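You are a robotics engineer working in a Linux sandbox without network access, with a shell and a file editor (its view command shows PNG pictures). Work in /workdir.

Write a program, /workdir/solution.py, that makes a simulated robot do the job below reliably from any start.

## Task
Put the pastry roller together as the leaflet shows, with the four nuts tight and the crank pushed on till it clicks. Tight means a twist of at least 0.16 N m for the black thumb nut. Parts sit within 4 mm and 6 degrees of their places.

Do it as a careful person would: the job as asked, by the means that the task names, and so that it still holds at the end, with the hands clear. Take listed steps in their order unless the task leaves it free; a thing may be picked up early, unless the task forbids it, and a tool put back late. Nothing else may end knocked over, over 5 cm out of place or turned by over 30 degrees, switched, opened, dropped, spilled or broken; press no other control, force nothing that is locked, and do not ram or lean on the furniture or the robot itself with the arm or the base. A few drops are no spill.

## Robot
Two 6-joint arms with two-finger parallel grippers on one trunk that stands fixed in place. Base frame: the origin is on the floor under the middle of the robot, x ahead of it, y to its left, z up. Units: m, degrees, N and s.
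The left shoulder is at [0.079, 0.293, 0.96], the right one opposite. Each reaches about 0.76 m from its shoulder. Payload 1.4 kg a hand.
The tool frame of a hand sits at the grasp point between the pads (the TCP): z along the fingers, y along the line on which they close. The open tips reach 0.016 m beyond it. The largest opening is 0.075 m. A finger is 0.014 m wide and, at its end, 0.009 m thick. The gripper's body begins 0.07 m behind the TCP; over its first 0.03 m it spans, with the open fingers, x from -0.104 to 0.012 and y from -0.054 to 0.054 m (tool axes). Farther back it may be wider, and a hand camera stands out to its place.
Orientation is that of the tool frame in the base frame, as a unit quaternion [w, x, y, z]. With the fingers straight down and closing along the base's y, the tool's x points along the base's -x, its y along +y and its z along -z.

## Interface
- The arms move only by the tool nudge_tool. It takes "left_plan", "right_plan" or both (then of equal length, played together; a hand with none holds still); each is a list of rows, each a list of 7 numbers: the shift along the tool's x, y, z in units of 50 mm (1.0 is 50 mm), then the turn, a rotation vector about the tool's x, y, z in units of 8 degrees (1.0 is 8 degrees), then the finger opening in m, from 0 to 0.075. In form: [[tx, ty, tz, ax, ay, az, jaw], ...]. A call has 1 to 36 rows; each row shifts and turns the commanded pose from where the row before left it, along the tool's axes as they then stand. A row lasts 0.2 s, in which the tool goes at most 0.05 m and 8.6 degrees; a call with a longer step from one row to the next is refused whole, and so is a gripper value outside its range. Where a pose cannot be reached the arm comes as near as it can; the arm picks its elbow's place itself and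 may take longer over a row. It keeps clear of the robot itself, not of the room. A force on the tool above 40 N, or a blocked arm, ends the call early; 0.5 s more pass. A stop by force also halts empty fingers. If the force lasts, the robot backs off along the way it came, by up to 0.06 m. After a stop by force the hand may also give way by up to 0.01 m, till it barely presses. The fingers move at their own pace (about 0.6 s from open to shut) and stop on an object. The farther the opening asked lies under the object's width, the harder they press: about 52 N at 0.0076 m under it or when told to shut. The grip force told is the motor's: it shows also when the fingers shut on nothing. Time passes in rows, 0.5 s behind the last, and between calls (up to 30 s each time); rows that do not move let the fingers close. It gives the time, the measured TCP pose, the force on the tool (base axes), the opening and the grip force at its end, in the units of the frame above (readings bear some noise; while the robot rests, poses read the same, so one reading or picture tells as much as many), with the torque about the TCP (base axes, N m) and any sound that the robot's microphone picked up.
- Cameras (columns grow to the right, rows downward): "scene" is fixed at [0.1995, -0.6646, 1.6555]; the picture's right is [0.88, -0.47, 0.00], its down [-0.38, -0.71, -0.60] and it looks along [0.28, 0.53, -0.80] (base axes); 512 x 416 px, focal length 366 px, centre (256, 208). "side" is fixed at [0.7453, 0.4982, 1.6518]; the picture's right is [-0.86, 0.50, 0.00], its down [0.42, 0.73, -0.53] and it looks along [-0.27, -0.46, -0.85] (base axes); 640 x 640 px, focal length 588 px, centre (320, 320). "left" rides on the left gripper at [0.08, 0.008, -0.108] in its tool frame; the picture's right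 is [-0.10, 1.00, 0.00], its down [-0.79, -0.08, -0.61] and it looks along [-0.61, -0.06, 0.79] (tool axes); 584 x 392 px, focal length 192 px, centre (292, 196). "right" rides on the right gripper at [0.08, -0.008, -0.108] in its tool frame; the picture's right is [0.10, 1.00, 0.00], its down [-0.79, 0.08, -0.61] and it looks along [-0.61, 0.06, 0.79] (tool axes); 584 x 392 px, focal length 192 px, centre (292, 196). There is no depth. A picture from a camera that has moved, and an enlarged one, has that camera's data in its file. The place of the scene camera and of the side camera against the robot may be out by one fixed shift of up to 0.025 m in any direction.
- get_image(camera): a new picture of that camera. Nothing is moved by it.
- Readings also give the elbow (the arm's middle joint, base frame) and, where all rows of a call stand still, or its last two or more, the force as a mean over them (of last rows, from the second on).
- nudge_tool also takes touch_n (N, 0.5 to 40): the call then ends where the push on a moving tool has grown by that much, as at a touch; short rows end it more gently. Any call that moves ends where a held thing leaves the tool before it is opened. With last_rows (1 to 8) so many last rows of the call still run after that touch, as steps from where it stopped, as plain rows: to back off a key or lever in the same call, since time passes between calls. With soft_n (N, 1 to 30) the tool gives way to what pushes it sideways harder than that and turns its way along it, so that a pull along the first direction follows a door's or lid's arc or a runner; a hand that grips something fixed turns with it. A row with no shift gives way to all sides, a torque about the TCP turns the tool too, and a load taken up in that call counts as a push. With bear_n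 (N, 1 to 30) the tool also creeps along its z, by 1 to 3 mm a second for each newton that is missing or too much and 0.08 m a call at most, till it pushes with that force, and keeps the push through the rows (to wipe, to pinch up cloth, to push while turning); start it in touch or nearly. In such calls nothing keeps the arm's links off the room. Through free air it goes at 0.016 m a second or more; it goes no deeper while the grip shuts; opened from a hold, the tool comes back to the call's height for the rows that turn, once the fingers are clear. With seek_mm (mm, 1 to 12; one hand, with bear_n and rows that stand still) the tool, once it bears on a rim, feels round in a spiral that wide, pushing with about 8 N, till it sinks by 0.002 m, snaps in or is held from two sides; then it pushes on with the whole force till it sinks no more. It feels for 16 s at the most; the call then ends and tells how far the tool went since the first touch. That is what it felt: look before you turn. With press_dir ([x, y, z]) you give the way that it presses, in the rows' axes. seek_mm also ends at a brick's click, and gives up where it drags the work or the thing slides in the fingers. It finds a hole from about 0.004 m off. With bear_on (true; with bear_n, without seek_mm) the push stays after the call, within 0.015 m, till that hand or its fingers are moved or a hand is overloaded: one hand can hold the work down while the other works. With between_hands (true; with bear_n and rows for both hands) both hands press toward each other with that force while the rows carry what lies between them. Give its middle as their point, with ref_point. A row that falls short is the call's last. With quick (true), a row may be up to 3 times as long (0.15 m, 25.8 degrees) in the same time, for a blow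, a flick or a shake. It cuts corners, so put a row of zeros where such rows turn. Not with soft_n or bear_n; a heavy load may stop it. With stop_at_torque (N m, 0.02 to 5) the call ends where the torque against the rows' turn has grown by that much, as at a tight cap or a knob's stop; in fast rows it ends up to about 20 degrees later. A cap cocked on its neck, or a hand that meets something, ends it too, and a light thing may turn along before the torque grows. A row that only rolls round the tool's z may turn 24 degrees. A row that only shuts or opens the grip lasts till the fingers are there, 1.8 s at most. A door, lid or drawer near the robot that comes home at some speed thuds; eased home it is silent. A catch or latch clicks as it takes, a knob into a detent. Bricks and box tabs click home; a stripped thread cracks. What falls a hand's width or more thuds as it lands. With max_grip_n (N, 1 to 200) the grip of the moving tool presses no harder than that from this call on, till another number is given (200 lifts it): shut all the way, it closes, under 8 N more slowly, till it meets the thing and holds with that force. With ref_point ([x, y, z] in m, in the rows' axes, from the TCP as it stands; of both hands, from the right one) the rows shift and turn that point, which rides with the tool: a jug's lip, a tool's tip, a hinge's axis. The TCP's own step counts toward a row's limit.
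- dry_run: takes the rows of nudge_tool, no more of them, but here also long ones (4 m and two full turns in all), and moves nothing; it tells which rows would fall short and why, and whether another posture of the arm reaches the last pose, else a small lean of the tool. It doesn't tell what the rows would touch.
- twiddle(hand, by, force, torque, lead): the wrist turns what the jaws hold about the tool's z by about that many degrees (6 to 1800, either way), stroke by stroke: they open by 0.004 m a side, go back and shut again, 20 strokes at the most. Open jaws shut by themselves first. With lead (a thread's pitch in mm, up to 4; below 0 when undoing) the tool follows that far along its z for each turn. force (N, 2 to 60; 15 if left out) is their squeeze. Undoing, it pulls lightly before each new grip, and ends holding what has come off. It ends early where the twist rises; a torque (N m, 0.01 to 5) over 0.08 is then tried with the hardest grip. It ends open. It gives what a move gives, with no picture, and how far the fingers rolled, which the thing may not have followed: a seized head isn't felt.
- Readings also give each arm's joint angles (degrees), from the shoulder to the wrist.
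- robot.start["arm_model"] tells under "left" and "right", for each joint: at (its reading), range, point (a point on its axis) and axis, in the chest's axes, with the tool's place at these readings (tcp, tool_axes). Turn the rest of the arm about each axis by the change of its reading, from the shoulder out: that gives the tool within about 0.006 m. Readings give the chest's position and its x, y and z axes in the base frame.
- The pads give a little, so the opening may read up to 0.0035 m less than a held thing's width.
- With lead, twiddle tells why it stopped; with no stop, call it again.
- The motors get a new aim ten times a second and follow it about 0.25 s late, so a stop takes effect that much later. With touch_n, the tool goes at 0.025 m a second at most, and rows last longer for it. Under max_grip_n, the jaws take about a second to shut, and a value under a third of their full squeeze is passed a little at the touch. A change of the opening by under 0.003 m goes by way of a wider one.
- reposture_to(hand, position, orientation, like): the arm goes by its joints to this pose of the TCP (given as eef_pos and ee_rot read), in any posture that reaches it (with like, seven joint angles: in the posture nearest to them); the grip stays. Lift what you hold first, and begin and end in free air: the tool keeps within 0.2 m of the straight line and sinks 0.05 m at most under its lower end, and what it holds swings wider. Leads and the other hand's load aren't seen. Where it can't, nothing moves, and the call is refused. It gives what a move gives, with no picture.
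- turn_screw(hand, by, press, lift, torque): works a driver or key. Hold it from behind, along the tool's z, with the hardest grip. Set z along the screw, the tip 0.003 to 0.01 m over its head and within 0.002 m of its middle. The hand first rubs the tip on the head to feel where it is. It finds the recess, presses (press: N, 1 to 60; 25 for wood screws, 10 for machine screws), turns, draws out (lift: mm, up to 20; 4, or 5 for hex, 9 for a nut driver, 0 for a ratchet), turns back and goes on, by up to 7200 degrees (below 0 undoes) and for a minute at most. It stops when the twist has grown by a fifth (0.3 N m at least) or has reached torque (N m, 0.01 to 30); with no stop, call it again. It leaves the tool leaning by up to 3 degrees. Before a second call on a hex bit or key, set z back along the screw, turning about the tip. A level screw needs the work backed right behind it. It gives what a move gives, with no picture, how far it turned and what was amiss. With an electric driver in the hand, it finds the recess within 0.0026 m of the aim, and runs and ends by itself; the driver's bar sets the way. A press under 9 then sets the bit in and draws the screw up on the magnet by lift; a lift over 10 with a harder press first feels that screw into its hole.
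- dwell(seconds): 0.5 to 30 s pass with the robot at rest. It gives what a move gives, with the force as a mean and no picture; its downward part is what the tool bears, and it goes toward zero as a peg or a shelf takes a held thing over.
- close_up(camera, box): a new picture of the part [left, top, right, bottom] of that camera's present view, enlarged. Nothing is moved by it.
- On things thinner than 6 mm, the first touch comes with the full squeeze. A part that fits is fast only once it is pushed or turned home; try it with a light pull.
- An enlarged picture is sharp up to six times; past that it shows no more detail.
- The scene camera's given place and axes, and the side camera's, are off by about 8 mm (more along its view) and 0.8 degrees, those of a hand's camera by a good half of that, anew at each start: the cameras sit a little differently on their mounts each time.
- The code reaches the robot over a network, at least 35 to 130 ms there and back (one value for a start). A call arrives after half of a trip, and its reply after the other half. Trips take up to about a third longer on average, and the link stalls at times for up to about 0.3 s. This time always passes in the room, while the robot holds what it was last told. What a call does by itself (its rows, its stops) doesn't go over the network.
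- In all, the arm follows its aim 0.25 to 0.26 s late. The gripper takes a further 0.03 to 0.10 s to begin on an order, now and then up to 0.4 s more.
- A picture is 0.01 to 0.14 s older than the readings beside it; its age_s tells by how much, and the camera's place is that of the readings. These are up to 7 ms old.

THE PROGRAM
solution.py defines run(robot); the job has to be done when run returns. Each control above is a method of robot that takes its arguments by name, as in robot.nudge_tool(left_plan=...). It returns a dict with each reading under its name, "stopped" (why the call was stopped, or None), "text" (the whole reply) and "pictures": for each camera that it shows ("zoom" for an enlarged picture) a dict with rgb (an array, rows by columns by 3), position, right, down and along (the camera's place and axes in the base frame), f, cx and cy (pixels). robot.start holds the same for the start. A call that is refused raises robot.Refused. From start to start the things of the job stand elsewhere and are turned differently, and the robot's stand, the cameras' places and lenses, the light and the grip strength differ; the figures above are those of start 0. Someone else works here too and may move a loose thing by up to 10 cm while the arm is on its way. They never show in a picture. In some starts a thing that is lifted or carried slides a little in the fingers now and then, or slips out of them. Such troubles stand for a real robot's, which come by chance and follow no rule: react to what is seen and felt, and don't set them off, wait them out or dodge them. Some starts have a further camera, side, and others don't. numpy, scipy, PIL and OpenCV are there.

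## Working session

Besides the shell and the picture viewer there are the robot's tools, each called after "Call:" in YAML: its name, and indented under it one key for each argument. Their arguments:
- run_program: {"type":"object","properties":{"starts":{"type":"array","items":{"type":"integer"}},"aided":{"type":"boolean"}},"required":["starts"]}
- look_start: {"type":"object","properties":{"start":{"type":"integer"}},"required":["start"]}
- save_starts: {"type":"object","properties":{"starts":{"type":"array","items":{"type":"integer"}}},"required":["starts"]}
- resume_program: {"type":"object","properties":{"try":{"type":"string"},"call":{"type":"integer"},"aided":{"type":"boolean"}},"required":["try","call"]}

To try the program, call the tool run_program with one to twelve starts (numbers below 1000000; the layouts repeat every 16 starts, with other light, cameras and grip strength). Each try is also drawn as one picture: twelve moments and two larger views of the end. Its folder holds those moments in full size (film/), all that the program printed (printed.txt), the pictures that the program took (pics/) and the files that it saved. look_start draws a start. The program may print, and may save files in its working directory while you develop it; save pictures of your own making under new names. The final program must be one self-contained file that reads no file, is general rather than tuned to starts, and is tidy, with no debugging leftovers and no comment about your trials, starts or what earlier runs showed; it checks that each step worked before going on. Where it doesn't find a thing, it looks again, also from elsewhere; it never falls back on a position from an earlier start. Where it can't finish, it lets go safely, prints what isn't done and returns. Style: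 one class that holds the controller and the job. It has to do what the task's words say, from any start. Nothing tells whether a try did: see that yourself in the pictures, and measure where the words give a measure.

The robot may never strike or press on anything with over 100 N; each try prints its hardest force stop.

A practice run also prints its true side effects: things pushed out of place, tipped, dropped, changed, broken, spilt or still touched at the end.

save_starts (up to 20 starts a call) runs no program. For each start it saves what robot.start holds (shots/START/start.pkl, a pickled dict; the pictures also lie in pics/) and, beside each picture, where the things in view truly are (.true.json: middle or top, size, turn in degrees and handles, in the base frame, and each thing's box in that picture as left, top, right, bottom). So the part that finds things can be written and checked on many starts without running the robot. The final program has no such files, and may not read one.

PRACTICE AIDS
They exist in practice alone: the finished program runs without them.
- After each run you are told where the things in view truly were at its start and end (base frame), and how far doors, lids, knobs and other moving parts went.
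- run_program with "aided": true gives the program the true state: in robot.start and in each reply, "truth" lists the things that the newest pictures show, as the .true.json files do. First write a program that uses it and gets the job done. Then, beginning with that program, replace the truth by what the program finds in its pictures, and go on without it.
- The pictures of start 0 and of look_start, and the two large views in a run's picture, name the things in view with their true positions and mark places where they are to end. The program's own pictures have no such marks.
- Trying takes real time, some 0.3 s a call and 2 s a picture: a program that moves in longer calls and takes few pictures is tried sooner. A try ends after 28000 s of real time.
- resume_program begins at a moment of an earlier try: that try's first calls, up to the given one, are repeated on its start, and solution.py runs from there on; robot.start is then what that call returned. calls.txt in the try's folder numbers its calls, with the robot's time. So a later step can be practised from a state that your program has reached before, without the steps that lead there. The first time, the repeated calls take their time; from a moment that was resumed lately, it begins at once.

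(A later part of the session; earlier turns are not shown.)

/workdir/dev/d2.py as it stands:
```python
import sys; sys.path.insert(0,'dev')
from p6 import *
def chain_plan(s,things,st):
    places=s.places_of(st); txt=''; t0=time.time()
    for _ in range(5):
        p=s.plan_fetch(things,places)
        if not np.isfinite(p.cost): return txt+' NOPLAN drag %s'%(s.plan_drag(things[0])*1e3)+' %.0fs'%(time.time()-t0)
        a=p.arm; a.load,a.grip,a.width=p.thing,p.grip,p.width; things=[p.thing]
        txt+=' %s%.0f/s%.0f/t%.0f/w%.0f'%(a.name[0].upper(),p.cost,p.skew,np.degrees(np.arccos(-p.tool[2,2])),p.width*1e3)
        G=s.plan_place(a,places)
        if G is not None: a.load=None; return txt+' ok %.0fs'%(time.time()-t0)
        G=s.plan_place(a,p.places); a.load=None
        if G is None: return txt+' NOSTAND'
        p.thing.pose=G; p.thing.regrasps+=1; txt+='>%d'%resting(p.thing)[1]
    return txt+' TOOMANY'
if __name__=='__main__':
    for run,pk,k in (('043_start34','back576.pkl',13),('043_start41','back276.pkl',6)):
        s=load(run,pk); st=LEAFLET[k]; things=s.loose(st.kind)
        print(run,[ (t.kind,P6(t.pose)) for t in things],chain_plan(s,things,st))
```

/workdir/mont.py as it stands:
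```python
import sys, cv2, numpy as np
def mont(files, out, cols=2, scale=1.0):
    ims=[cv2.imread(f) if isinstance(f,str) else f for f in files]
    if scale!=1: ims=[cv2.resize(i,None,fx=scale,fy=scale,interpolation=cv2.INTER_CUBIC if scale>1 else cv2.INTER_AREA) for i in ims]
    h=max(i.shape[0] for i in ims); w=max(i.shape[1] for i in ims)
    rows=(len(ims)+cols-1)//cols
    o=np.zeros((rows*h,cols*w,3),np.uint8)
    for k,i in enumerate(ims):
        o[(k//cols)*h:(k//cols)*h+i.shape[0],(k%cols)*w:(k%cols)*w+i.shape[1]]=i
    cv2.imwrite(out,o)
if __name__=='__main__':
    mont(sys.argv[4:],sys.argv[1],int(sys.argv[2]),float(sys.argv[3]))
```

```bash
cd /workdir; cat src/f_act.py
```

```text
    # ---------------------------------------------------------------------- picking and placing

    def footing(self, thing):
        """How far a thing's lowest point is believed to be above the ground."""
        foot = act(thing.pose, thing.body.corners)[:, 2].min() - 2 * MM * ("roller" in thing.kind)
        return foot - self.ground(*thing.pose[:2, 3:])[0]

    def sight(self, thing, picture):
        """Measures a loose thing anew; tells whether the picture shows it there."""
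        pose, middle, blocks = thing.pose, thing.body.skin.mean(0), self.blocks(thing)
        if thing.astray:
            found = locate(thing.body, pose, picture, spread(5, 5, pose, middle), blocks)
        else:
            pose = shift(z=-self.footing(thing)) @ pose
            found = locate(thing.body, pose, picture, spread(
                np.array([5, 5, 2]), np.array([1.5, 1.5, 3]), pose, middle), blocks)
        if found.merit > FOUND and found.share > 0.25:
            thing.pose = found.pose
        if found.share > 0.6:
            thing.missing = thing.pose is not found.pose
        return thing.pose is found.pose

    def sight_around(self, thing, picture):
        """Measures the loose things next to a thing in the same picture."""
        for other in self.loose(*KIT, "long roller", "tray"):
            nearest = norm(act(other.pose, other.body.skin) - origin(thing.pose), axis=1).min()
            if other is thing or nearest > 0.08:
                continue
            if other.kind != "tray":
                self.sight(other, picture)
                continue
            other.pose[2, 3] = self.table() + np.clip(self.footing(thing), -3 * MM, 3 * MM)
            doubt = spread(np.array([4, 4, 0.01]), np.array([0.01, 0.01, 0.7]), other.pose)
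            found = locate(other.body, other.pose, picture, doubt, self.blocks(other))
            if found.merit > PLAIN:
                other.pose = found.pose

    def holding(self, arm):
        return arm.load is not None and arm.gap > max(arm.width - 4 * MM, 0.6 * MM)

    def inspect(self, arm, slide=1.0):
        """Measures how the load sits in the hand, unless the machine hides it."""
        load = arm.load
        load.pose = self.pose(arm) @ arm.grip
        picture = self.photo_of(arm, act(load.pose, load.body.corners), 0.012)
        for slide in (slide, 2.5) if self.holding(arm) else ():
            doubt = spread(np.array([4 * slide, 0.8, 4 * slide]), np.array([1.5, 6 * slide, 1.5]),
                           arm.grip, act(inv(arm.grip), [PAD * EZ])[0])
            found = locate(load.body, load.pose, picture, doubt, self.blocks(load))
            if found.share < 0.45 and slide < 1:
                return
            if found.merit > (FOUND if slide > 2 else SURE):
                arm.grip, load.pose = inv(picture.tool) @ found.pose, found.pose
                return
        raise Setback(f"the {load.kind} does not sit in the hand as it should")

    def go(self, arm, tool):
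        self.attempt = arm, self.reach(arm, tool[None])[0]
        if not self.travel(*self.attempt):
            raise Setback("the arm did not get to where it had to go")

    @staticmethod
    def is_far(thing):
        return min(norm((origin(thing.pose) - shoulder)[:2]) for shoulder in SHOULDER.values()) > 0.6

    def hover_by(self, arm, thing, tool):
        """Hovers over a grasp and measures the thing and its neighbours, from farther off if the
        view is blocked."""
        for offset in (HOVER, (0.03, 0, 0.1)):
            self.go(arm, shift(*offset) @ tool)
            picture = self.photo_of(arm, act(thing.pose, thing.body.corners), 0.05)
            if self.sight(thing, picture):
                self.sight_around(thing, picture)
                if offset is not HOVER:
                    self.go(arm, shift(*HOVER) @ tool)
                return
            if thing.missing:
                break
        raise Setback(f"the {thing.kind} is not where it was", thing)

    def approach(self, things, places):
        """Hovers over one of the things; gives a grasp that suits what the camera sees there."""
        plan = self.plan_fetch(things, places)
        for _ in range(4):
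            if np.isinf(plan.cost) or plan.cost > STRAIN and self.is_far(things[0]):
                self.drag(things[0])
                plan = self.plan_fetch(things, places)
            if np.isinf(plan.cost):
                break
            arm, thing, hover = plan.arm, plan.thing, plan.tool
            self.set_jaws(arm, plan.gap)
            self.hover_by(arm, thing, hover)
            plan = self.plan_pick(arm, thing, plan.places, self.relief(floor=-1), hover)
            if np.isinf(plan.cost):
                plan = self.plan_fetch([thing], places)
            elif np.all(np.array(apart(hover, plan.tool)) < (0.02, 17)):
                return plan
        raise Setback(f"no grasp for the {things[0].kind} is within reach")

    def pick(self, plan):
        arm, goal = plan.arm, plan.tool
        if abs(plan.gap - arm.jaw) > 3 * MM:
            self.set_jaws(arm, plan.gap)
        self.settle(arm, shift(*HOVER * 0.7) @ goal, 2.5 * MM, EZ, tries=3)
        self.glide(arm, goal, 0.012)
        if miss(self.pose(arm), goal) < 9 * MM:
            self.settle(arm, goal, 1.6 * MM, tries=1)
            self.settle(arm, goal, 3.5 * MM, tries=2)
        if miss(self.pose(arm), goal) > 5 * MM:
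            self.glide(arm, shift(*HOVER) @ goal)
            plan.thing.misses += 1
            raise Setback(f"the fingers did not get to the {plan.thing.kind}")
        self.set_jaws(arm, 0)
        arm.load, arm.grip, arm.width = plan.thing, plan.grip, plan.width
        if not self.holding(arm) or arm.gap > plan.width + 1.2 * MM:
            arm.load = None
            self.set_jaws(arm, plan.gap)
            self.glide(arm, shift(*HOVER) @ goal)
            plan.thing.misses += 1
            raise Setback(f"the fingers did not close on the {plan.thing.kind}", plan.thing)
        self.glide(arm, shift(*HOVER) @ goal)
        self.inspect(arm)
        plan.thing.misses = 0

    def release(self, arm, way_out, room=SEAT_ROOM):
        """Lets go; a heavy load's weight is handed over first, so that the arm does not spring."""
        if "roller" in arm.load.kind:
            self.send(arm, np.linspace(arm.aim, arm.q + self.lag(arm, arm.q), 5))
        self.set_jaws(arm, min(0.075, arm.gap + room))
        arm.load.pose, arm.load = self.pose(arm) @ arm.grip, None
        self.glide(arm, shift(*way_out) @ self.pose(arm))

    def set_down(self, arm, places, planned=()):
        """Puts the load on a free spot, from where it is best taken to the places."""
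        thing = arm.load
        thing.pose = self.pose(arm) @ arm.grip
        for stands in chain(planned, self.detours(thing, places, self.relief(floor=-1))):
            pose = self.plan_place(arm, stands)
            if pose is not None:
                break
        else:
            raise Setback(f"there is no room to put the {thing.kind} down")
        self.go(arm, shift(*HOVER) @ pose @ inv(arm.grip))
        self.glide(arm, pose @ inv(arm.grip), 0.012)
        self.release(arm, HOVER, stands.room)
        thing.pose, thing.astray, thing.regrasps = pose, False, thing.regrasps + 1
        if not self.sight(thing, self.photo_of(arm, act(pose, thing.body.corners), 0.03)):
            thing.missing = True

    def fetch(self, seat):
        """Takes a part for the seat, by way of a stand if need be; gives the arm that holds it."""
        things = self.loose(seat.kind)
        for _ in range(5):
            things = [thing for thing in things if not thing.missing] or things
            if things[0].missing:
                self.refind(things[0])
            plan = self.approach(things, self.places_of(seat))
            self.pick(plan)
            arm, things = plan.arm, [plan.thing]
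            if self.plan_place(arm, self.places_of(seat)) is not None:
                return arm
            self.set_down(arm, self.places_of(seat), [plan.places] * (plan.places.moves is LIFT))
        raise Setback(f"the {seat.kind} cannot be brought to its place")

    # -------------------------------------------------------------------------------- building

    def view_machine(self, arm):
        """Measures the load and the base; gives a picture, and the base's pose as the hand has to
        take it in this posture."""
        if arm.load is not None:
            self.inspect(arm, 0.5)
        picture = self.photo_of(arm, act(self.base.pose, self.base.body.corners), 0.005)
        found = self.sight_base([picture])
        if not found.good and found.share > 0.2:
            found = self.sight_base([picture], (8, 5, 3, 1.5, 0.7, 0.4), least=0.38)
        if not found.good and found.share > 0.2:
            raise Setback("the base is not where it was", self.base)
        return self.register(picture), found.pose

    def align(self, arm, local, within, way):
        """Brings the load to a pose in the base's frame; gives the base's pose for this posture."""
        for _ in range(4):
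            _, base = self.view_machine(arm)
            goal, way_now = base @ local @ inv(arm.grip), base[:3, :3] @ way
            if miss(self.pose(arm), goal, way_now) < 1.3 * within:
                break
            self.settle(arm, goal, within, way_now)
        return base

    def hover_over(self, arm, seat):
        """Takes the load to the start of its way in; gives its pose there and the one in which to
        let go, both in the base's frame."""
        place = self.plan_place(arm, self.places_of(seat))
        if place is None:
            raise Setback(f"the {seat.kind} cannot be put in as it is held")
        local = inv(self.base.pose) @ place
        above = shift(*(seat.way_in - origin(local - seat.pose)).clip(0)) @ local
        self.go(arm, self.base.pose @ shift(z=0.008) @ above @ inv(arm.grip))
        return above, local

    def fingertips(self, thing, point, moves=LIFT):
        """The arm and the pose with which shut fingers best touch a thing at a point."""
        yaw, pitch, roll = grid(np.arange(-180, 180, 15), np.arange(-45, 46, 7.5), np.arange(-48, 49, 8))
        tools = shift(*point) @ hanging(yaw, pitch, roll) @ shift(z=-17 * MM)
        relief, plans = self.relief(-1, thing), []
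        for arm in self.arms:
            effort = np.abs(self.joints(arm, tools) - arm.q).max(1) / 20 + np.abs(roll) / 10
            plans.append((self.rate(arm, tools[None], 0, self.table(), effort, relief, moves), arm))
        best, arm = min(plans, key=lambda plan: plan[0].costs[0])
        if np.isinf(best.costs[0]):
            raise Setback(f"the {thing.kind} is out of reach")
        self.set_jaws(arm, 0)
        return arm, tools[best.columns[0]]

    def press(self, thing, local):
        """Pushes down on a part with shut fingers, as far as a point in the base's frame."""
        arm, tool = self.fingertips(thing, act(self.base.pose, [local])[0])
        above, below = shift(z=np.array([0.04, -0.012])) @ inv(self.base.pose) @ tool
        self.go(arm, self.base.pose @ above)
        _, base = self.view_machine(arm)
        self.settle(arm, base @ above, 1.5 * MM, EZ)
        self.glide(arm, base @ below, 0.01, rest=1)
        self.glide(arm, base @ above, start=base @ below)
        self.set_jaws(arm, 0.05)

    def drag(self, thing):
        """Draws a part that cannot be grasped to a better place, with shut fingers on top of it."""
        points = act(thing.pose, thing.body.skin)
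        top = points[points[:, 2] > points[:, 2].max() - 1.5 * MM]
        before = top[norm(top - top.mean(0), axis=1).argmin()]
        spot, pull = act(inv(thing.pose), [before]), shift(*self.plan_drag(thing))
        arm, tool = self.fingertips(thing, before, np.r_[[pull], LIFT])
        self.hover_by(arm, thing, tool)
        tool = shift(*act(thing.pose, spot)[0] - before) @ tool
        depth = 4 * MM + 0.03 * norm(origin(tool)[:2] - SHOULDER[arm.name][:2]) ** 2
        self.glide(arm, shift(z=0.015) @ tool)
        self.settle(arm, shift(z=0.01) @ tool, 2 * MM, tries=2)
        tools = shift(z=np.array([0.01, -depth, -depth, 0.04])) @ [tool, tool, pull @ tool, pull @ tool]
        self.follow(arm, self.legs(arm, tools), 0.008)
        self.set_jaws(arm, 0.05)
        thing.pose = pull @ thing.pose
        self.refind(thing)

    def onlooker(self, point):
        """An arm whose camera has a point of the machine in view."""
        arm = min(self.arms, key=lambda arm: norm(origin(self.pose(arm)) - point))
        if norm(origin(self.pose(arm)) - point) > 0.18:
            arm = self.nearer_arm(point)
            self.look_at(arm, point, 0.28)
        return arm

    def seating(self, thing, seat):
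        """Finds a part on the base, at its seat or stuck above it; gives its offset from there."""
        place = origin(self.base.pose @ seat.pose)
        doubt = spread(1.5, np.array([6 if seat.kind == "crank" else 1.5, 1.5, 1.5]))
        arm, postures = self.onlooker(place), []
        for _ in range(3):
            if postures:
                self.look_at(arm, place, 0.26, postures)
            picture, base = self.view_machine(arm)
            fits = [locate(thing.body, pose, picture, doubt, self.blocks(thing))
                    for pose in base @ seat.landings]
            best = max(fits, key=lambda found: found.merit + 0.12 * (found is fits[0]))
            if best.merit > FOUND:
                thing.pose = self.base.pose @ inv(base) @ best.pose
                return untwist(inv(base @ seat.pose) @ best.pose)
            postures.append(arm.q)
        raise Setback(f"the {thing.kind} is not on the base", thing)

    def enter(self, arm, seat):
        """Takes the load a little way into its seat; if it meets the rim, it feels for the way in
        at spots ever farther around.

        Gives the tool's pose there, and the one in which to let go.
        """
        above, local = self.hover_over(arm, seat)
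        way, axes = unit(seat.way_in), turn(Y, 90 * (seat.kind == "crank"))
        if "roller" in seat.kind:
            above = shift(z=0.026) @ local
        start, end = origin(np.array([above, local]) - seat.pose) @ way
        depths = np.maximum([start, seat.rim - 7 * MM, seat.rim - 12 * MM], end) - start
        spots, bias = scatter(4.5 * MM, seat.play), np.zeros(2)
        for group in np.split(spots, range(4, len(spots), 6)):
            base = self.align(arm, above, (1.7 if seat.kind in FRAMES else 1) * MM, way)
            frame, last = base @ axes, [self.pose(arm)]
            for spot in group:
                poses = frame @ shift(*spot - bias, depths) @ inv(axes) @ above
                tools = poses @ inv(arm.grip)
                ran = self.follow(arm, self.legs(arm, [*last, *tools[:2]]), 0.006)
                error = origin(self.pose(arm) @ arm.grip - poses[1]) @ frame[:3, :3]
                last = [tools[1], tools[0]]
                if ran and error[Z] < 4.5 * MM:
                    ran, last[0] = self.glide(arm, tools[2], 0.006, tools[1]), tools[2]
                    if origin(self.pose(arm) @ arm.grip - poses[2]) @ frame[:3, Z] < 5.5 * MM:
                        return tools[2], base @ local @ inv(arm.grip)
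                if not (ran and self.holding(arm)):
                    break
                bias += 0.6 * (error[:2].clip(-4 * MM, 4 * MM) - bias)
            self.glide(arm, base @ above @ inv(arm.grip), start=last[0] if ran else None)
        raise Setback(f"the {seat.kind} does not go in")

    def insert(self, arm, seat):
        """Lowers the load to its seat and lets go."""
        entered, seated = self.enter(arm, seat)
        self.glide(arm, seated, 0.012, start=entered)
        top = self.base.pose @ shift(*seat.way_in) @ seat.pose
        self.release(arm, max(0.03, origin(top - seated @ arm.grip)[Z]) * EZ)

    def confirm(self, thing, seat):
        """Makes sure that a part sits at its place; a block that sticks is pressed home."""
        for _ in range(4):
            offset = self.seating(thing, seat)
            if seat.kind not in BLOCKS or offset[Z] < 3.5 * MM:
                break
            self.press(thing, origin(seat.pose) + thing.body.corners[:, Z].max() * EZ)
        if norm(offset[:3] * [1, 1, 0.7]) > 3.8 * MM or norm(offset[3:]) > 5:
            raise Setback(f"the {thing.kind} does not sit at its place", thing)
```

```bash
cd /workdir; cat src/g_nut.py src/h_crank.py src/i_job.py
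```

```text
    # ------------------------------------------------------------------------------------ nuts

    def stroke(self, arm, nut, pose, grips):
        """The longest clockwise turn of a nut about a pose in the base's frame that the arm can
        make with one of the grips; gives the nut's poses along it, and the grip."""
        poses = pose @ turn(Z, np.arange(360, -360, -STROKE_STEP))
        tools = self.base.pose @ poses @ inv(grips)[:, None]
        q = self.joints(arm, tools)
        free = np.minimum(leeway(q), leeway(self.joints(arm, shift(z=0.01) @ tools))) > 2
        free[free] = self.clearance(arm, self.relief(without=nut), q[free], NUT_GAP) > 0
        lengths = np.zeros(free.shape, int)
        for k in range(len(poses)):
            lengths[:, k] = np.minimum(STROKE // STROKE_STEP, lengths[:, k - 1] + 1) * free[:, k]
        starts = np.take_along_axis(self.dread(arm, q), np.arange(len(poses)) - (lengths - 1).clip(0), 1)
        worth = lengths * grips[:, 2, 2, None] ** 4 / (1 + starts)
        row, end = np.unravel_index(worth.argmax(), worth.shape)
        return poses[end + 1 - lengths[row, end]:end + 1], grips[row]

    def start_nut(self, arm, seat):
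        """Turns the nut on its stud with a slight wobble, till a light pull shows that the thread
        has caught."""
        nut, up = arm.load, shift(*seat.way_in)
        for wobble in np.array([2, 3, 3, 4, 4]) * MM:
            poses, _ = self.stroke(arm, nut, shift(z=0.008) @ seat.pose, arm.grip[None])
            if len(poses) * STROKE_STEP < 45:
                break
            poses = shift(z=-0.008) @ poses
            self.go(arm, self.base.pose @ shift(z=0.008) @ up @ poses[0] @ inv(arm.grip))
            base = self.align(arm, up @ poses[0], 1 * MM, EZ)
            tools = base @ shift(z=2 * MM) @ spiral(wobble, len(poses)) @ poses @ inv(arm.grip)
            self.glide(arm, tools[0], 0.005)
            self.follow(arm, self.joints(arm, tools), len(poses) * 0.24 * MM)
            pulled = base @ shift(z=0.023) @ poses[-1] @ inv(arm.grip)
            self.glide(arm, pulled, 0.005, start=tools[-1], rest=1)
            if self.holding(arm) and origin(pulled - self.pose(arm))[Z] > 8.5 * MM:
                self.glide(arm, shift(z=-0.014) @ pulled, 0.005, start=pulled)
                return self.release(arm, 0.03 * EZ)
        raise Setback("the nut does not catch the thread")

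    def turn_nut(self, arm, tools):
        """Plays a stroke; gives how far it got, and whether the nut is tight."""
        path = self.joints(arm, tools)
        if self.follow(arm, path, stop_at_torque=0.25):
            return len(path), False
        first = norm(path - arm.q, axis=1).argmin()
        for k in range(first, min(first + 15, len(path) - 1)):
            self.follow(arm, path[k:k + 2], rest=2)
            if self.reply[arm.name + "_torque"][Z] > TIGHT:
                return k + 2, True
        return min(first + 16, len(path)), False

    def tighten(self, nut, seat):
        """Runs a nut down its stud, stroke by stroke, till it takes a firm twist."""
        height = np.clip(self.seating(nut, seat)[Z], 0, 0.009)
        pitches = np.array([0, 10, -10, 20, -20, 30, -30])
        grips = inv(shift(z=12.5 * MM) @ hanging(0, pitches) @ shift(z=-PAD))
        plans = [(*self.stroke(arm, nut, nut.seat, grips), arm) for arm in self.arms]
        poses, grip, arm = max(plans, key=lambda plan: len(plan[0]) / (1 + len(plan[2].mishaps))
                               - 50 * norm(origin(self.pose(plan[2]) - nut.pose)))
        if len(poses) * STROKE_STEP < 30:
            raise Setback("the nut cannot be turned from here")
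        tools = poses @ inv(grip)
        self.set_jaws(arm, NUT_GAP)
        self.go(arm, self.base.pose @ shift(z=0.04) @ tools[0])
        _, base = self.view_machine(arm)
        self.settle(arm, base @ shift(z=0.028) @ tools[0], 3 * MM, EZ, tries=2)
        self.glide(arm, base @ shift(z=height) @ tools[0], 0.012)
        tight, turned = False, 0
        while not tight and turned < 11 * 360:
            stroke = base @ shift(z=max(0, height - turned * THREAD / 360)) @ tools
            self.settle(arm, stroke[0], 2.5 * MM, tries=2)
            self.set_jaws(arm, 0)
            count, tight = self.turn_nut(arm, stroke) if arm.gap > 0.024 else (0, False)
            self.set_jaws(arm, NUT_GAP)
            if not count:
                break
            turned += count * STROKE_STEP
            if not tight:
                self.follow(arm, np.r_[[arm.q], self.joints(arm, stroke[count - 1::-1])], rest=1)
        self.glide(arm, shift(z=0.04) @ self.pose(arm))
        down = self.seating(nut, seat)[Z] < 4 * MM
        if turned >= 11 * 360 and not down:
            nut.misses += 1
            raise Setback("the nut does not run down its stud", nut)
        if not (tight and down):
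            raise Setback("the nut is not tight")

    # ----------------------------------------------------------------------------------- crank

    def push_crank(self, arm, start):
        """Pushes along the shaft, ever harder, till a click is heard; gives the last aim."""
        step = shift(*self.base.pose[:3, X] * -6 * MM)
        for _ in range(8):
            if self.clicked or not self.glide(arm, step @ start, 0.004, start, rest=1):
                break
            start = step @ start
        return start

    def start_crank(self, arm, seat):
        """Slides the crank on the shaft and pushes it home; the roller is then drawn back to the
        middle of its play."""
        self.clicked = False
        entered, seated = self.enter(arm, seat)
        self.glide(arm, seated, 0.006, self.push_crank(arm, entered), rest=1)
        self.release(arm, HOVER)

    def click_crank(self, crank, seat):
        """Makes sure that the crank is on; if it has not clicked, the finger tips push its hub."""
        spot = origin(self.base.pose @ seat.pose @ shift(0.04))
        for _ in range(3):
            self.look_at(self.nearer_arm(spot), spot, 0.26)
            offset = self.seating(crank, seat)
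            if self.clicked:
                return
            behind = origin(self.base.pose @ seat.pose @ shift(offset[X] + 0.036, 0, -0.006))
            moves = shift(*np.array([np.zeros(3), HOVER, -0.025 * self.base.pose[:3, X]]).T)
            arm, tool = self.fingertips(crank, behind, moves)
            self.go(arm, shift(*HOVER) @ tool)
            self.settle(arm, tool, 2 * MM)
            self.glide(arm, tool, start=self.push_crank(arm, tool))
            self.glide(arm, shift(*HOVER) @ tool)
        raise Setback("the crank does not click")

    # --------------------------------------------------------------------------------- the job

    def back_off(self, arm):
        """Lifts the hand straight up till it is clear of everything."""
        for _ in range(5):
            if self.clearance(arm, self.relief(), arm.q, arm.gap, self.load_skin(arm)) > 1:
                break
            self.glide(arm, shift(z=0.03) @ self.pose(arm))

    def recover(self, setback, seat):
        """Gets back to empty hands and a true picture of the workplace."""
        if self.attempt:
            self.attempt[0].mishaps.append(self.attempt[1])
        if setback.thing is not None:
            setback.thing.missing, setback.thing.seat, setback.thing.home = True, None, False
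        for arm in self.arms:
            if arm.load is not None and not self.holding(arm):
                arm.load.pose, arm.load.missing = self.pose(arm) @ arm.grip, True
                arm.load = None
            self.back_off(arm)
        if self.base.missing:
            self.find_base(self.nearer_arm(origin(self.base.pose)))
        for arm in self.arms:
            if arm.load is not None:
                self.set_down(arm, self.places_of(seat))
        place = self.base.pose @ seat.pose
        for thing in self.loose(seat.kind):
            if thing.missing:
                self.refind(thing, self.base.pose @ seat.landings)
                offset = np.abs(origin(inv(place) @ thing.pose))
                threaded = seat.kind in (*BLOCKS, "nut", "crank") and offset[seat.way_in == 0].max() < 5 * MM
                if (threaded or offset.max() < 3 * MM) and not thing.misses:
                    thing.seat = seat.pose

    def install(self, seat):
        """Puts a part on the machine, unless it is there already, and makes it fast."""
        begin, finish = {"nut": (self.start_nut, self.tighten),
                         "crank": (self.start_crank, self.click_crank)}.get(
                             seat.kind, (self.insert, self.confirm))
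        thing = next((t for t in self.things if t.seat is seat.pose), None)
        if thing is None:
            arm = self.fetch(seat)
            thing = arm.load
            begin(arm, seat)
            thing.seat = seat.pose
        finish(thing, seat)
        thing.home, thing.pose = True, self.base.pose @ thing.seat

    def persist(self, seat):
        """Installs a part, and begins anew after each setback."""
        setback = self.attempt = None
        for arm in self.arms:
            arm.mishaps = []
        for _ in range(8):
            try:
                if setback:
                    self.recover(setback, seat)
                return self.install(seat)
            except Setback as error:
                setback = error
        raise setback

    def retire(self):
        """Puts down what the hands hold, and takes them away from the machine."""
        for arm in self.arms:
            self.back_off(arm)
            if self.holding(arm):
                try:
                    self.set_down(arm, self.places_of(
                        next(seat for seat in LEAFLET if seat.kind == arm.load.kind)))
                except Setback:
                    self.glide(arm, shift(z=-0.25) @ self.pose(arm), touch_n=8)
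                    self.release(arm, HOVER)
        for arm in self.arms:
            self.drive(arm, self.rest_joints(arm), self.relief())

    def work(self):
        """Does the whole job, or says what is left of it."""
        steps = list(LEAFLET)
        try:
            self.calibrate()
            self.survey()
            while steps:
                self.persist(steps[0])
                del steps[0]
        except (Setback, self.robot.Refused) as error:
            print(f"Stopped because {error}. Not done:", ", ".join(step.kind for step in steps))
        self.retire()
```

```bash
cd /workdir; cat dev/L; cat dev/off.py; grep -n "STEP\|SETBACK" runs/047_start88/log.txt | tail -30
```

```text
#!/bin/bash
# L run from to [extra grep -v]
awk -F'[][ ]' -v a=$2 -v b=$3 '$2>=a && $2<=b' /workdir/runs/$1/log.txt | grep -v -E "${4:-XXXX}" | sed -E 's/  +/ /g; s/\[ /[/g' | cut -c1-170
import sys,pickle,glob,time; sys.path[:0]=['dev','.']
from core import *
import core
from mont import mont
np.set_printoptions(linewidth=200,suppress=True,precision=2)
def S6(x): return np.round(np.r_[x[:3]*1e3, x[3:]], 1)
def P6(T): return np.round(np.r_[T[:3,3]*1e3, np.degrees(np.arctan2(T[1,0],T[0,0])), np.degrees(np.arccos(np.clip(T[2,2],-1,1)))], 1)
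class Fake:
    def __init__(s): s.start=pickle.load(open('shots/0/start.pkl','rb'))
def load(run,name='state.pkl'):
    d=pickle.load(open(f'runs/{run}/{name}','rb')); s=Assembler(Fake()); s.state,s.doubt=d['state'],d['doubt']
    s.things=[Record(**{'home':t['seat'] is not None,'misses':0,'regrasps':0,'astray':False,'missing':False,**t},body=SHAPES[t['kind']]) for t in d['things']]
    for t in s.things:
        if t.seat is not None: t.seat=min([x for x in LEAFLET if x.kind==t.kind],key=lambda x:norm(origin(x.pose-t.seat))).pose
    if s.things: s.base=s.things[0]
    s.arms=[Record(**{'mishaps':[],**a}) for a in d['arms']]
    for a in s.arms: a.load=None if a.load is None else s.things[a.load]
    for a in s.arms:
        if not hasattr(a,'f'): a.f=[x['f'] for x in d['shots'] if x['arm']==a.name][0]; a.size=(584,392)
    s.far=d.get('far',.62); s.level=d.get('level')
    s.d=d; s.run=run; return s
def surveyed(run):
    s=load(run); s.things=[Record(**t,body=SHAPES[t['kind']]) for t in pickle.load(open(f'runs/{run}/things.pkl','rb'))]; s.base=s.things[0]; s.surveyed=True
    for t in sorted([t for t in s.things if t.kind=='short roller'],key=lambda t:t.pose[0,3])[:1]: t.kind='long roller'; t.body=SHAPES[t.kind]
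    s.map_level_ground([pic(s,n) for n in s.d['survey']]); return s
def pic(s,n,asis=False):
    sh=[x for x in s.d['shots'] if x['n']==n][0]; fs=sorted([f for f in glob.glob(f'runs/{s.run}/pics/*.png') if '/000_' not in f],key=lambda f:int(f.split('/')[-1].split('_')[0])); fs=fs[-len(open(f'runs/{s.run}/shots.txt').readlines()):] if glob.glob(f'runs/{s.run}/shots.txt') else fs; rgb=cv2.imread(fs[[x['n'] for x in s.d['shots']].index(n)])[:,:,::-1].copy()
    arm=[a for a in s.arms if a.name==sh['arm']][0]
    p=Record(arm=arm,q=sh['q'],gap=sh['gap'],rgb=rgb,f=sh['f'],white=arm.white,centre=sh['centre'],colours=None,smooth=cv2.GaussianBlur(rgb.astype(np.float32),(0,0),.7),truth=sh['truth'],n=n)
    s.register(p)
    if asis: p.blocks=p.blocks@p.tool@inv(sh['tool']); p.pose,p.tool=sh['pose'],sh['tool']
    return p
def overlay(picture,items,scale=1,im=None):
    if im is None: im=cv2.resize(picture.rgb[:,:,::-1],None,fx=scale,fy=scale,interpolation=cv2.INTER_CUBIC)
    for body,pose,col,*bl in items:
        pts=act(pose,outline(body,pose,picture)[0]); pts=pts[in_view(picture,pts,*bl)]
        for u in (project(picture,pts)+.5)*scale-.5: cv2.circle(im,(int(u[0]*16),int(u[1]*16)),8,col,-1,cv2.LINE_AA,4)
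    return im
163:[175 278] STEP 5 middle bearing
184:[196 308] STEP 6 middle bearing
208:[223 338] STEP 7 short roller
228:[244 369] STEP 8 cap
256:[280 456] STEP 9 cap
284:[316 532] STEP 10 nut
338:[393 756] STEP 11 nut
393:[475 988] STEP 12 nut
400:[483 1008] SETBACK the fingers did not close on the nut
403:[490 1025] STEP 12 nut
457:[571 1258] STEP 13 nut
501:[638 1384] SETBACK the nut does not catch the thread
504:[643 1395] STEP 13 nut
566:[730 1639] STEP 14 pan
592:[758 1670] STEP 15 feed table
611:[779 1698] STEP 16 crank
659:[846 1823] SETBACK the crank cannot be brought to its place
660:[846 1823] STEP 16 crank
709:[914 1932] SETBACK the crank cannot be brought to its place
710:[914 1932] STEP 16 crank
757:[981 2053] SETBACK the crank cannot be brought to its place
758:[981 2053] STEP 16 crank
809:[1049 2170] SETBACK the crank cannot be brought to its place
810:[1049 2170] STEP 16 crank
817:[1057 2182] SETBACK the fingers did not close on the crank
820:[1063 2191] STEP 16 crank
867:[1132 2308] SETBACK the crank cannot be brought to its place
868:[1132 2308] STEP 16 crank
919:[1199 2410] SETBACK the crank cannot be brought to its place
920:[1199 2410] STEP 16 crank
```

```bash
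cd /workdir; grep -n "STEP\|SETBACK" runs/047_start89/log.txt | tail -20; cat dev/p6.py; cat dev/d11.py; cat dev/d12.py
```

```text
288:[323 534] STEP 10 nut
343:[403 762] STEP 11 nut
397:[485 990] STEP 12 nut
435:[545 1111] SETBACK the nut does not catch the thread
438:[550 1126] STEP 12 nut
492:[628 1357] STEP 13 nut
504:[641 1388] SETBACK the fingers did not get to the nut
505:[641 1388] STEP 13 nut
508:[645 1412] SETBACK the arm did not get to where it had to go
509:[646 1413] STEP 13 nut
523:[672 1485] SETBACK the fingers did not get to the nut
524:[672 1485] STEP 13 nut
532:[689 1522] SETBACK no grasp for the nut is within reach
533:[689 1522] STEP 13 nut
541:[708 1590] SETBACK no grasp for the nut is within reach
542:[708 1590] STEP 13 nut
550:[724 1642] SETBACK no grasp for the nut is within reach
551:[724 1642] STEP 13 nut
567:[755 1749] SETBACK the fingers did not close on the nut
570:[764 1768] STEP 13 nut
from p1 import *
def anyrun(run):
    if glob.glob(f'runs/{run}/things.pkl'): return surveyed(run)
    return load(run,'s0.pkl')
RUNS={0:'038_start32',1:'043_start33',2:'043_start34',3:'009_start19',4:'038_start36',5:'009_start21',6:'009_start22',7:'009_start23',8:'046_start72',9:'046_start73',10:'046_start58',11:'046_start59',12:'043_start44',13:'043_start45',14:'009_start30',15:'043_start63'}
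if __name__=='__main__':
    for k in sys.argv[2:]: simulate(anyrun(RUNS[int(k)]),k,int(sys.argv[1]))
import sys; sys.path.insert(0,'dev')
from d2 import *
for run in sys.argv[1:]:
  s=load(run,'s18.pkl'); st=LEAFLET[18]; t=s.loose('crank')[0]; print(run,P6(s.base.pose),P6(t.pose))
  relief=s.relief(-1)
  hold=holds(t.kind,t.pose@spins(t.kind))
  for dx,room in ((0,10),(2,4),(2,0),(5,4),(5,0)):
    pl=s.places_of(st); pl.room=room*MM; pl.poses=s.base.pose@shift(dx*MM)@st.poses
    for arm in s.arms:
        on=s.rate_places(arm,t.kind,pl,hold,relief).costs
        p=s.plan_pick(arm,t,pl,relief)
        print('  ',dx,room,arm.name,'onward',np.isfinite(on).sum(),'%.1f'%on.min(), 'pick %.1f'%p.cost, getattr(p,'width',0))
import sys; sys.path.insert(0,'dev')
from d2 import *
s=load('046_start73','back583.pkl')
import glob
print([ (t.kind,P6(t.pose)) for t in s.things if t.seat is None])
s2=load('046_start73',sorted(glob.glob('runs/046_start73/back*.pkl'))[-1].split('/')[-1])
ims=[]
for n in [x['n'] for x in s2.d['shots'] if 583<x['n']<=591 or 623<x['n']<=629]:
    cv2.imwrite('/tmp/v%d.png'%n,pic(s2,n).rgb[:,:,::-1]); ims.append('/tmp/v%d.png'%n)
print(ims)
t=[t for t in s.loose('nut') if abs(t.pose[0,3]-.195)<.02]; t[0].missing=False; t[0].misses=0
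for k in range(3):
    p=s.plan_fetch(t,s.places_of(LEAFLET[12])); q=s.joints(p.arm,p.tool); print(p.cost,p.arm.name,P6(p.tool),q,s.shortfall(p.arm,s.relief(-1),q,p.gap)*1e3)
    p.arm.mishaps.append(s.joints(p.arm,shift(*HOVER)@p.tool))
```

```bash
cd /workdir; dev/L 047_start88 779 850 "settle"; cat dev/p1.py; cat dev/d2.py
```

```text
[779 1698] base right pic 779 score 0.55 share 0.41 innov [0.2 0.2 1.3 0.2 -0.2 -0.1] -> [363.64 -265.44 742.55 87.31] 
[779 1698] SEATED feed table [-0.5 -0.1 -0.3 -0.5 0. 0.2] merits [0.73 0.73 0.52 0.31 0.31 0.26 0.26 0.23]
[779 1698] DUMP 16
[779 1698] STEP 16 crank
[782 1712] sight crank pic 782 merit 0.51 score 0.51 share 0.92 moved [0.7 -4.1 -0.4 -0.1 0.6 0.7] 
[782 1712] PICK crank right cost 18.7 skew 0 gap 40 tool [436.3 -621.5 774.8 -179.6 168.4] grip [10. -2.3 13.7]
[785 1718] shut 19.5
[787 1719] inspect crank pic 787 merit 0.74 score 0.75 share 0.63 gap 19.5 moved [0.1 -0.1 -2.8 -0.2 -1. -0.7] 
[789 1725] release crank [-272.7 -64.2 17.7 -116.9 2.4]
[792 1727] sight crank pic 792 merit 0.64 score 0.64 share 0.86 moved [-0.1 1.3 -0.2 -1.4 -1.6 -0.3] 
[795 1738] sight crank pic 795 merit 0.62 score 0.63 share 1.00 moved [0.7 -3.1 -0.3 -0.9 -0.2 0.1] 
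[795 1738] PICK crank right cost 15.2 skew 0 gap 71 tool [478.2 -510.5 766.2 58.2 138.2] grip [39.5 58.5 10.1]
[798 1743] shut 49.9
[799 1745] glide True off [1.2 2.1 -4.5 0.2 0.4 0.2] F [-0.1, -0.5, -1.6]
[800 1745] inspect crank pic 800 merit 0.74 score 0.74 share 0.77 gap 49.9 moved [-0.7 0.8 -0.3 -0.1 0.5 0.2] 
[802 1751] release crank [-255.5 -78.1 18.7 -102.4 2.1]
[805 1754] sight crank pic 805 merit 0.61 score 0.61 share 1.00 moved [-1.4 2. 1. -1.5 -1.1 -0.3] 
[808 1758] sight crank pic 808 merit 0.64 score 0.65 share 1.00 moved [-0.2 -0.8 -0.6 -0.5 -0.4 -0.1] 
[808 1758] PICK crank right cost 13.8 skew 0 gap 71 tool [482.2 -476.8 767. 73.5 138.5] grip [39.5 58.5 10.1]
[812 1764] shut 49.9
[814 1766] inspect crank pic 814 merit 0.71 score 0.71 share 0.78 gap 49.9 moved [-0.3 0.6 -0.8 -0.7 -0. 0.1] 
[816 1777] release crank [-239.6 -137.7 16.8 32.5 1.8]
[819 1780] sight crank pic 819 merit 0.60 score 0.61 share 1.00 moved [-1.2 -0.9 0.4 -1.5 -0.7 0.1] 
[822 1784] sight crank pic 822 merit 0.61 score 0.62 share 1.00 moved [-1.7 2.5 -0.4 -0.7 -0.3 -0.3] 
[822 1784] PICK crank right cost 13.9 skew 0 gap 71 tool [419.2 -508.4 766. -151.1 138.4] grip [39.5 58.5 10.1]
[825 1790] shut 49.7
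[827 1791] inspect crank pic 827 merit 0.69 score 0.69 share 0.80 gap 49.7 moved [-0.4 0.9 0.3 0. -0.2 -0.4] 
[829 1797] release crank [-267.8 -139.5 17.5 17.9 1.7]
[832 1799] sight crank pic 832 merit 0.58 score 0.59 share 1.00 moved [0.1 -0. 0.6 -1.5 -0.5 0.3] 
[835 1803] sight crank pic 835 merit 0.58 score 0.59 share 1.00 moved [-2.3 1.8 -0.6 -0.5 -0.6 -0.4] 
[835 1803] PICK crank right cost 13.9 skew 0 gap 71 tool [421.7 -519.7 766.2 -166.1 138.5] grip [39.5 58.5 10.1]
[839 1810] shut 50.0
[840 1811] glide True off [-5. 3.7 -5.7 -0.5 1. 0.5] F [0.3, 0.1, -2.5]
[841 1811] inspect crank pic 841 merit 0.76 score 0.76 share 0.78 gap 50.0 moved [0.2 0.8 -2.6 -0.3 0.8 -0.2] 
[843 1821] release crank [-330.9 -97.3 18.1 -72.1 1.9]
[846 1823] sight crank pic 846 merit 0.60 score 0.61 share 1.00 moved [-1. -2.8 0.3 -1.6 -0.4 0.1] 
[846 1823] SETBACK the crank cannot be brought to its place
[846 1823] STEP 16 crank
[849 1832] sight crank pic 849 merit 0.62 score 0.62 share 1.00 moved [0.3 0.4 -1.1 -1.6 -1.7 -0.7] 
[849 1832] PICK crank right cost 19.2 skew 15 gap 70 tool [466.6 -536. 765.9 117.7 137.4] grip [39.5 58.5 10.1]
from off import *
def surveyed(run):
    d=pickle.load(open(f'runs/{run}/state.pkl','rb')); s=Assembler(Fake()); s.state,s.doubt=d['state'],d['doubt']
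    for a,b in zip(s.arms,d['arms']): a.mount=b['mount']
    s.things=[thing_at(t['kind'],t['pose']) for t in pickle.load(open(f'runs/{run}/things.pkl','rb'))]; s.base=s.things[0]
    for t in sorted([t for t in s.things if t.kind=='short roller'],key=lambda t:t.pose[0,3])[:1]: t.kind='long roller'; t.body=SHAPES[t.kind]
    level=np.zeros(MAP_SIZE,np.uint8); corners=np.concatenate([act(t.pose,t.body.corners) for t in s.things])[:,1::-1]
    s.level=cv2.fillConvexPoly(level,cv2.convexHull(np.round((corners-MAP_CORNER[::-1])/CELL).astype(np.int32)),1)>0
    return s
def simulate(s,name,first=0):
    out=[]; t00=time.time()
    for k,st in enumerate(LEAFLET):
        places=s.places_of(st); txt=st.kind[:4]+':'; things=s.loose(st.kind)
        if not things: out.append(txt+'NONE'); continue
        thing=things[0]
        for _ in range(4*(k>=first)):
            p=s.plan_fetch(things,places)
            if not np.isfinite(p.cost): txt+=' NOPLAN'+str([list(map(int,P6(t.pose)[[0,1,3]])) for t in things]); break
            a=p.arm; a.load,a.grip,a.width=p.thing,p.grip,p.width; things=[p.thing]; thing=p.thing
            txt+=' %s%.0f/s%.0f/t%.0f/w%.0f'%(a.name[0].upper(),p.cost,p.skew,np.degrees(np.arccos(-p.tool[2,2])),p.width*1e3)
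            G=s.plan_place(a,places)
            if G is not None:
                txt+=' t%.0f'%(np.degrees(np.arccos(-(G@inv(a.grip))[2,2])))
                if st.kind=='nut':
                    txt+=' %d'%(3*len(s.stroke(a,thing,shift(z=.008)@st.pose,a.grip[None])[0])); a.load=None
                    grips=inv(shift(z=12.5*MM)@hanging(0,np.array([0,10,-10,20,-20,30,-30]))@shift(z=-PAD))
                    for b in s.arms: ps,g=s.stroke(b,thing,st.pose,grips); txt+=' %s%d@%.0f'%(b.name[0],3*len(ps),np.degrees(np.arccos(-g[2,2])))
                a.load=None; break
            G=s.plan_place(a,p.places); a.load=None
            if G is None: txt+=' NOSTAND'; break
            p.thing.pose=G
        thing.seat=st.pose; thing.pose=s.base.pose@st.pose
        if k>=first: out.append(txt)
    print(name,'%.0fs'%(time.time()-t00),'base',P6(s.base.pose)[[0,1,3]],' | '.join(out),flush=True)
if __name__=='__main__':
  for run in sys.argv[2:]: simulate(surveyed(run),run[4:],int(sys.argv[1]))
import sys; sys.path.insert(0,'dev')
from p6 import *
def chain_plan(s,things,st):
    places=s.places_of(st); txt=''; t0=time.time()
    for _ in range(5):
        p=s.plan_fetch(things,places)
        if not np.isfinite(p.cost): return txt+' NOPLAN drag %s'%(s.plan_drag(things[0])*1e3)+' %.0fs'%(time.time()-t0)
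        a=p.arm; a.load,a.grip,a.width=p.thing,p.grip,p.width; things=[p.thing]
        txt+=' %s%.0f/s%.0f/t%.0f/w%.0f'%(a.name[0].upper(),p.cost,p.skew,np.degrees(np.arccos(-p.tool[2,2])),p.width*1e3)
        G=s.plan_place(a,places)
        if G is not None: a.load=None; return txt+' ok %.0fs'%(time.time()-t0)
        G=s.plan_place(a,p.places); a.load=None
        if G is None: return txt+' NOSTAND'
        p.thing.pose=G; p.thing.regrasps+=1; txt+='>%d'%resting(p.thing)[1]
    return txt+' TOOMANY'
if __name__=='__main__':
    for run,pk,k in (('043_start34','back576.pkl',13),('043_start41','back276.pkl',6)):
        s=load(run,pk); st=LEAFLET[k]; things=s.loose(st.kind)
        print(run,[ (t.kind,P6(t.pose)) for t in things],chain_plan(s,things,st))
```

```bash
cd /workdir; dev/L 047_start89 628 770 ; grep "thing" runs/047_start89/log.txt
```

```text
[628 1357] base right pic 628 score 0.54 share 0.61 innov [-1. -0. 0.1 0.2 0.2 -0. ] -> [362.01 -251.93 740.37 92.86] 
[628 1357] SEATED nut [-0.3 0.5 0.8 -0.3 0.2 0. ] merits [0.61 0.59]
[628 1357] DUMP 13
[628 1357] STEP 13 nut
[631 1373] sight nut pic 631 merit 0.00 score 0.00 share 0.00 moved [0. 0. 0.9 0. 0. -0. ] FAILED
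[633 1377] sight nut pic 633 merit 0.47 score 0.73 share 1.00 moved [-0.8 -1.3 1.4 0.3 -0.5 -0. ] 
[634 1380] PICK nut right cost 14.3 skew 0 gap 48 tool [195.4 -199.9 766.8 -165. 173.1] grip [1.1 0.3 25.9]
[635 1382] settle 1 [-1. 0.3 -12.3 0. 0.4 -0.2] -> [0.6 0.4 0.2 -0. 0.1 -0.3]
[636 1383] glide True off [5.6 3.5 4.3 -0.6 -1.9 -0.2] F [-0.9, -0.6, 2.5]
[637 1384] glide True off [6.6 5.6 0.5 -0.4 -1.9 -0.4] F [-0.8, 0.8, 4.9]
[637 1384] settle 1 [-5.8 2. -5. -0.6 -1.9 -0.2] -> [-7.7 3.7 -1.4 -0.4 -1.9 -0.4]
[638 1384] glide True off [6.6 5.9 0.4 -0.4 -1.5 -0.5] F [-2.2, 0.2, 4.1]
[639 1385] NOTE right hand out of reach, approached as far as the arm can row 1 (row 1: the arm would meet the robot's body; short by 0.006 m and 1.0 degrees)
[640 1386] glide False off [7.5 7. 0.7 -0.5 -1.9 -0.8] F [0.1, 1.0, -0.1]
[640 1386] settle 3 [-7.7 3.7 -1.4 -0.4 -1.9 -0.4] -> [-8.9 4.9 -1.8 -0.5 -1.9 -0.8]
[641 1388] SETBACK the fingers did not get to the nut
[641 1388] STEP 13 nut
[644 1411] NOTE left hand out of reach, approached as far as the arm can row 26 (row 26: the arm would meet the robot's body; short by 0.009 m and 1.0 degrees)
[645 1412] drive failed left [-68. 59.3 41.5 81.1 8.7 -84.8] [-67.31 69.64 34.55 76.78 9.41 -84.25]
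[645 1412] SETBACK the arm did not get to where it had to go
[646 1413] STEP 13 nut
[646 1413] DRAG nut [194.4 -200. 740.9 0. 0.6]
[647 1427] shut 0.0
[649 1430] sight nut pic 649 merit 0.00 score 0.00 share 0.00 moved [-0. -0. -0.4 -0. -0. 0. ] FAILED
[651 1432] sight nut pic 651 merit 0.51 score 0.70 share 1.00 moved [1.8 1.2 0.7 0.1 0.3 0. ] 
[654 1436] settle 1 [0.9 0.5 -3. -0.4 -0. -0.2] -> [-0.5 -0.4 1.1 0.3 -0. -0.1]
[663 1457] search nut 3 [190.5 -202.7 745. -0. 0.9] 0.63
[663 1457] REFIND nut [241.3 -120.8 741.6 0. 0.5] -> [190.6 -204.1 742.7 -0.1 0.7] 
[666 1475] sight nut pic 666 merit 0.00 score 0.00 share 0.00 moved [0. 0. 0. -0. 0. -0.] FAILED
[668 1477] sight nut pic 668 merit 0.51 score 0.75 share 1.00 moved [-0. -1. 0.9 1.4 -1.1 0. ] 
[669 1480] PICK nut right cost 20.7 skew 0 gap 48 tool [191.3 -205.3 766.5 -180. 173.6] grip [1.2 -0. 22.9]
[670 1482] settle 1 [-0.8 2.7 -13.1 1.4 0.7 0.1] -> [-0.2 -1.5 -0.1 0.3 -0. -0.1]
[671 1483] glide True off [3.1 1.3 9.5 -0.5 -1.6 -0.1] F [-1.6, -0.4, 5.9]
[672 1485] glide True off [-3.3 -1. -8.9 0.6 1.5 0.1] F [0.0, 0.0, -0.5]
[672 1485] SETBACK the fingers did not get to the nut
[672 1485] STEP 13 nut
[672 1485] DRAG nut [190.6 -205. 743.6 -0. 1.3]
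[673 1499] shut 0.0
[675 1501] sight nut pic 675 merit 0.00 score 0.00 share 0.00 moved [0. 0. 0. -0. 0. -0.] FAILED
[677 1503] sight nut pic 677 merit 0.63 score 0.75 share 1.00 moved [0.7 0.3 0.1 0.3 -0.2 -0. ] 
[681 1508] settle 2 [0.9 -1.7 -4.6 -0. -0.2 0.1] -> [0.2 0.3 0.1 0. -0. -0.2]
[689 1522] search nut 3 [191. -204.3 743.2 -0.1 2.4] 0.60
[689 1522] REFIND nut [236.3 -126.8 743.7 -0.1 1.6] -> [190.8 -205.2 742.2 -0.1 1.3] 
[689 1522] SETBACK no grasp for the nut is within reach
[689 1522] STEP 13 nut
[689 1522] DRAG nut [190.8 -205.2 742.2 -0.1 1.3]
[690 1551] shut 0.0
[693 1561] sight nut pic 693 merit 0.00 score 0.00 share 0.00 moved [0. 0. -0. -0. -0. 0.] FAILED
[695 1564] sight nut pic 695 merit 0.70 score 0.72 share 1.00 moved [1. -0.1 0.8 1.4 0.5 0. ] 
[699 1570] settle 2 [-0.6 -2.2 -5.9 0.5 -0.2 0.2] -> [0.5 0.8 1.7 -0.1 0.1 0.2]
[708 1590] search nut 3 [188. -207.6 743.3 -0.1 3.2] 0.62
[708 1590] REFIND nut [236.8 -127.3 743. -0.1 0.2] -> [187.7 -208.4 742.4 -0.1 2.2] 
[708 1590] SETBACK no grasp for the nut is within reach
[708 1590] STEP 13 nut
[708 1590] DRAG nut [187.7 -208.4 742.4 -0.1 2.2]
[709 1617] shut 0.2
[711 1621] sight nut pic 711 merit 0.00 score 0.00 share 0.00 moved [0. -0. 0. 0. 0. 0.] FAILED
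[713 1623] sight nut pic 713 merit 0.63 score 0.75 share 1.00 moved [-0.6 -1.6 0.3 -0. -0.9 -0. ] 
[716 1627] settle 1 [0.5 -1.6 -4.9 0.2 -0.2 -0.1] -> [-0.7 -0.2 -0.4 0. -0.2 -0. ]
[724 1642] search nut 3 [187. -209.2 742.7 -0.1 3.3] 0.61
[724 1642] REFIND nut [232.1 -132. 742.7 -0.1 2.9] -> [186.6 -210.1 743.2 -0.1 3.1] 
[724 1642] SETBACK no grasp for the nut is within reach
[724 1642] STEP 13 nut
[724 1642] DRAG nut [186.6 -210.1 743.2 -0.1 3.1]
[725 1668] shut 0.1
[728 1678] sight nut pic 728 merit 0.00 score 0.00 share 0.00 moved [0. 0. 0. -0. 0. -0.] FAILED
[730 1681] sight nut pic 730 merit 0.66 score 0.68 share 1.00 moved [1.1 0.9 -1.1 2.5 -0.4 -0.1] 
[733 1685] settle 1 [1.1 -2.3 -6.5 -0. 0.1 -0.3] -> [-0.6 1.1 0.8 -0. -0.2 0.3]
[742 1706] search nut 3 [192.9 -204. 752.8 0.1 4.3] 0.57
[742 1706] REFIND nut [232.7 -131.3 742.1 -0.2 1.6] -> [193.3 -202.6 740.5 0. 2.4] 
[746 1731] sight nut pic 746 merit 0.29 score 0.31 share 0.52 moved [0.2 0.3 2.5 0.3 -2.1 -0. ] FAILED
[748 1734] sight nut pic 748 merit 0.49 score 0.49 share 1.00 moved [1.4 0.1 9.2 -1.8 -2.1 0. ] 
[749 1737] PICK nut left cost 22.3 skew 0 gap 48 tool [195. -200.4 772.5 -166. 167.4] grip [2.3 0.6 22.7]
[750 1742] settle 1 [1. -0.7 -8.7 1.9 2.6 15.8] -> [1. -0.5 -0.3 0.1 0.5 0. ]
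[752 1744] settle 1 [-0.4 1.6 1.6 -0.5 -0. -0.4] -> [-0. -0.2 -0.1 0.2 -0. 0.3]
[752 1744] settle 0 [-0. -0.2 -0.1 0.2 -0. 0.3] -> [-0. -0.2 -0.1 0.2 -0. 0.3]
[753 1746] shut 11.3
[755 1749] glide True off [0.4 0.4 -6.1 -0.5 -0.5 -0. ] F [1.8, -4.4, -0.7]
[755 1749] SETBACK the fingers did not close on the nut
[764 1768] search nut 3 [205.6 -211.5 759.9 -166.8 92.5] 0.63
[764 1768] REFIND nut [194.3 -202.3 749.8 0.1 5.1] -> [207.5 -212.3 752.7 -166.5 92.5] 
[764 1768] STEP 13 nut
[764 1768] DRAG nut [207.5 -212.3 752.7 -166.5 92.5]
[765 1789] shut 0.2
[769 1801] sight nut pic 769 merit 0.58 score 0.67 share 1.00 moved [0.1 2.9 3. -1.5 0.3 -0. ] 
[62 123] thing base [ 361.1 -252.6  739.5   92.9    0. ] 0.00 0.00
[62 123] thing cap [ 557.9 -120.6  740.3   -2.     1.8] 0.67 0.00
[62 123] thing cap [476.8  84.4 744.2 154.6   2.4] 0.63 0.00
[62 123] thing lower bearing [288.1 149.  743.8 117.3   0.5] 0.61 0.00
[62 123] thing lower bearing [343.   84.1 744.3  90.7   2.3] 0.59 0.00
[62 123] thing riser [363.7  21.5 744.  134.5   2. ] 0.64 0.00
[62 123] thing riser [310.8 235.  743.9  88.9   1.6] 0.47 0.00
[62 123] thing pan [ 544.5 -313.1  741.    76.8    1.5] 0.73 0.00
[62 123] thing middle bearing [362.4 -78.5 739.9  42.6   0.8] 0.63 0.00
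[62 123] thing middle bearing [230.1 320.7 740.2 155.9   1. ] 0.61 0.00
[62 123] thing long roller [ 231.4 -518.1  768.6  -90.3    0.5] 0.56 0.54
[62 123] thing short roller [ 306.8 -518.   769.   -90.2    0.3] 0.55 0.01
[62 123] thing crank [ 394.5 -559.1  755.9  -90.2    2.9] 0.56 0.00
[62 123] thing nut [464.8 209.7 743.5   0.    0.2] 0.61 0.00
[62 123] thing nut [237.3  78.2 743.5  -0.    0. ] 0.57 0.00
[62 123] thing nut [274.    4.1 743.5  -0.    0.1] 0.55 0.00
[62 123] thing nut [ 195.3 -198.7  739.5    0.     0.1] 0.44 0.00
[62 123] thing feed table [ 439.  -426.3  744.2  169.     0.7] 0.59 0.00
[62 123] thing tray [356.9 112.9 739.5  -0.2   0. ] 0.00 0.00
[62 123] thing tray [ 352.5 -519.5  739.5   -0.5    0. ] 0.00 0.00
[62 123] thing cradle [ 231.4 -518.1  768.6  -90.3    0.5] 0.00 0.00
[62 123] thing cradle [ 306.8 -518.   769.   -90.2    0.3] 0.00 0.00
```

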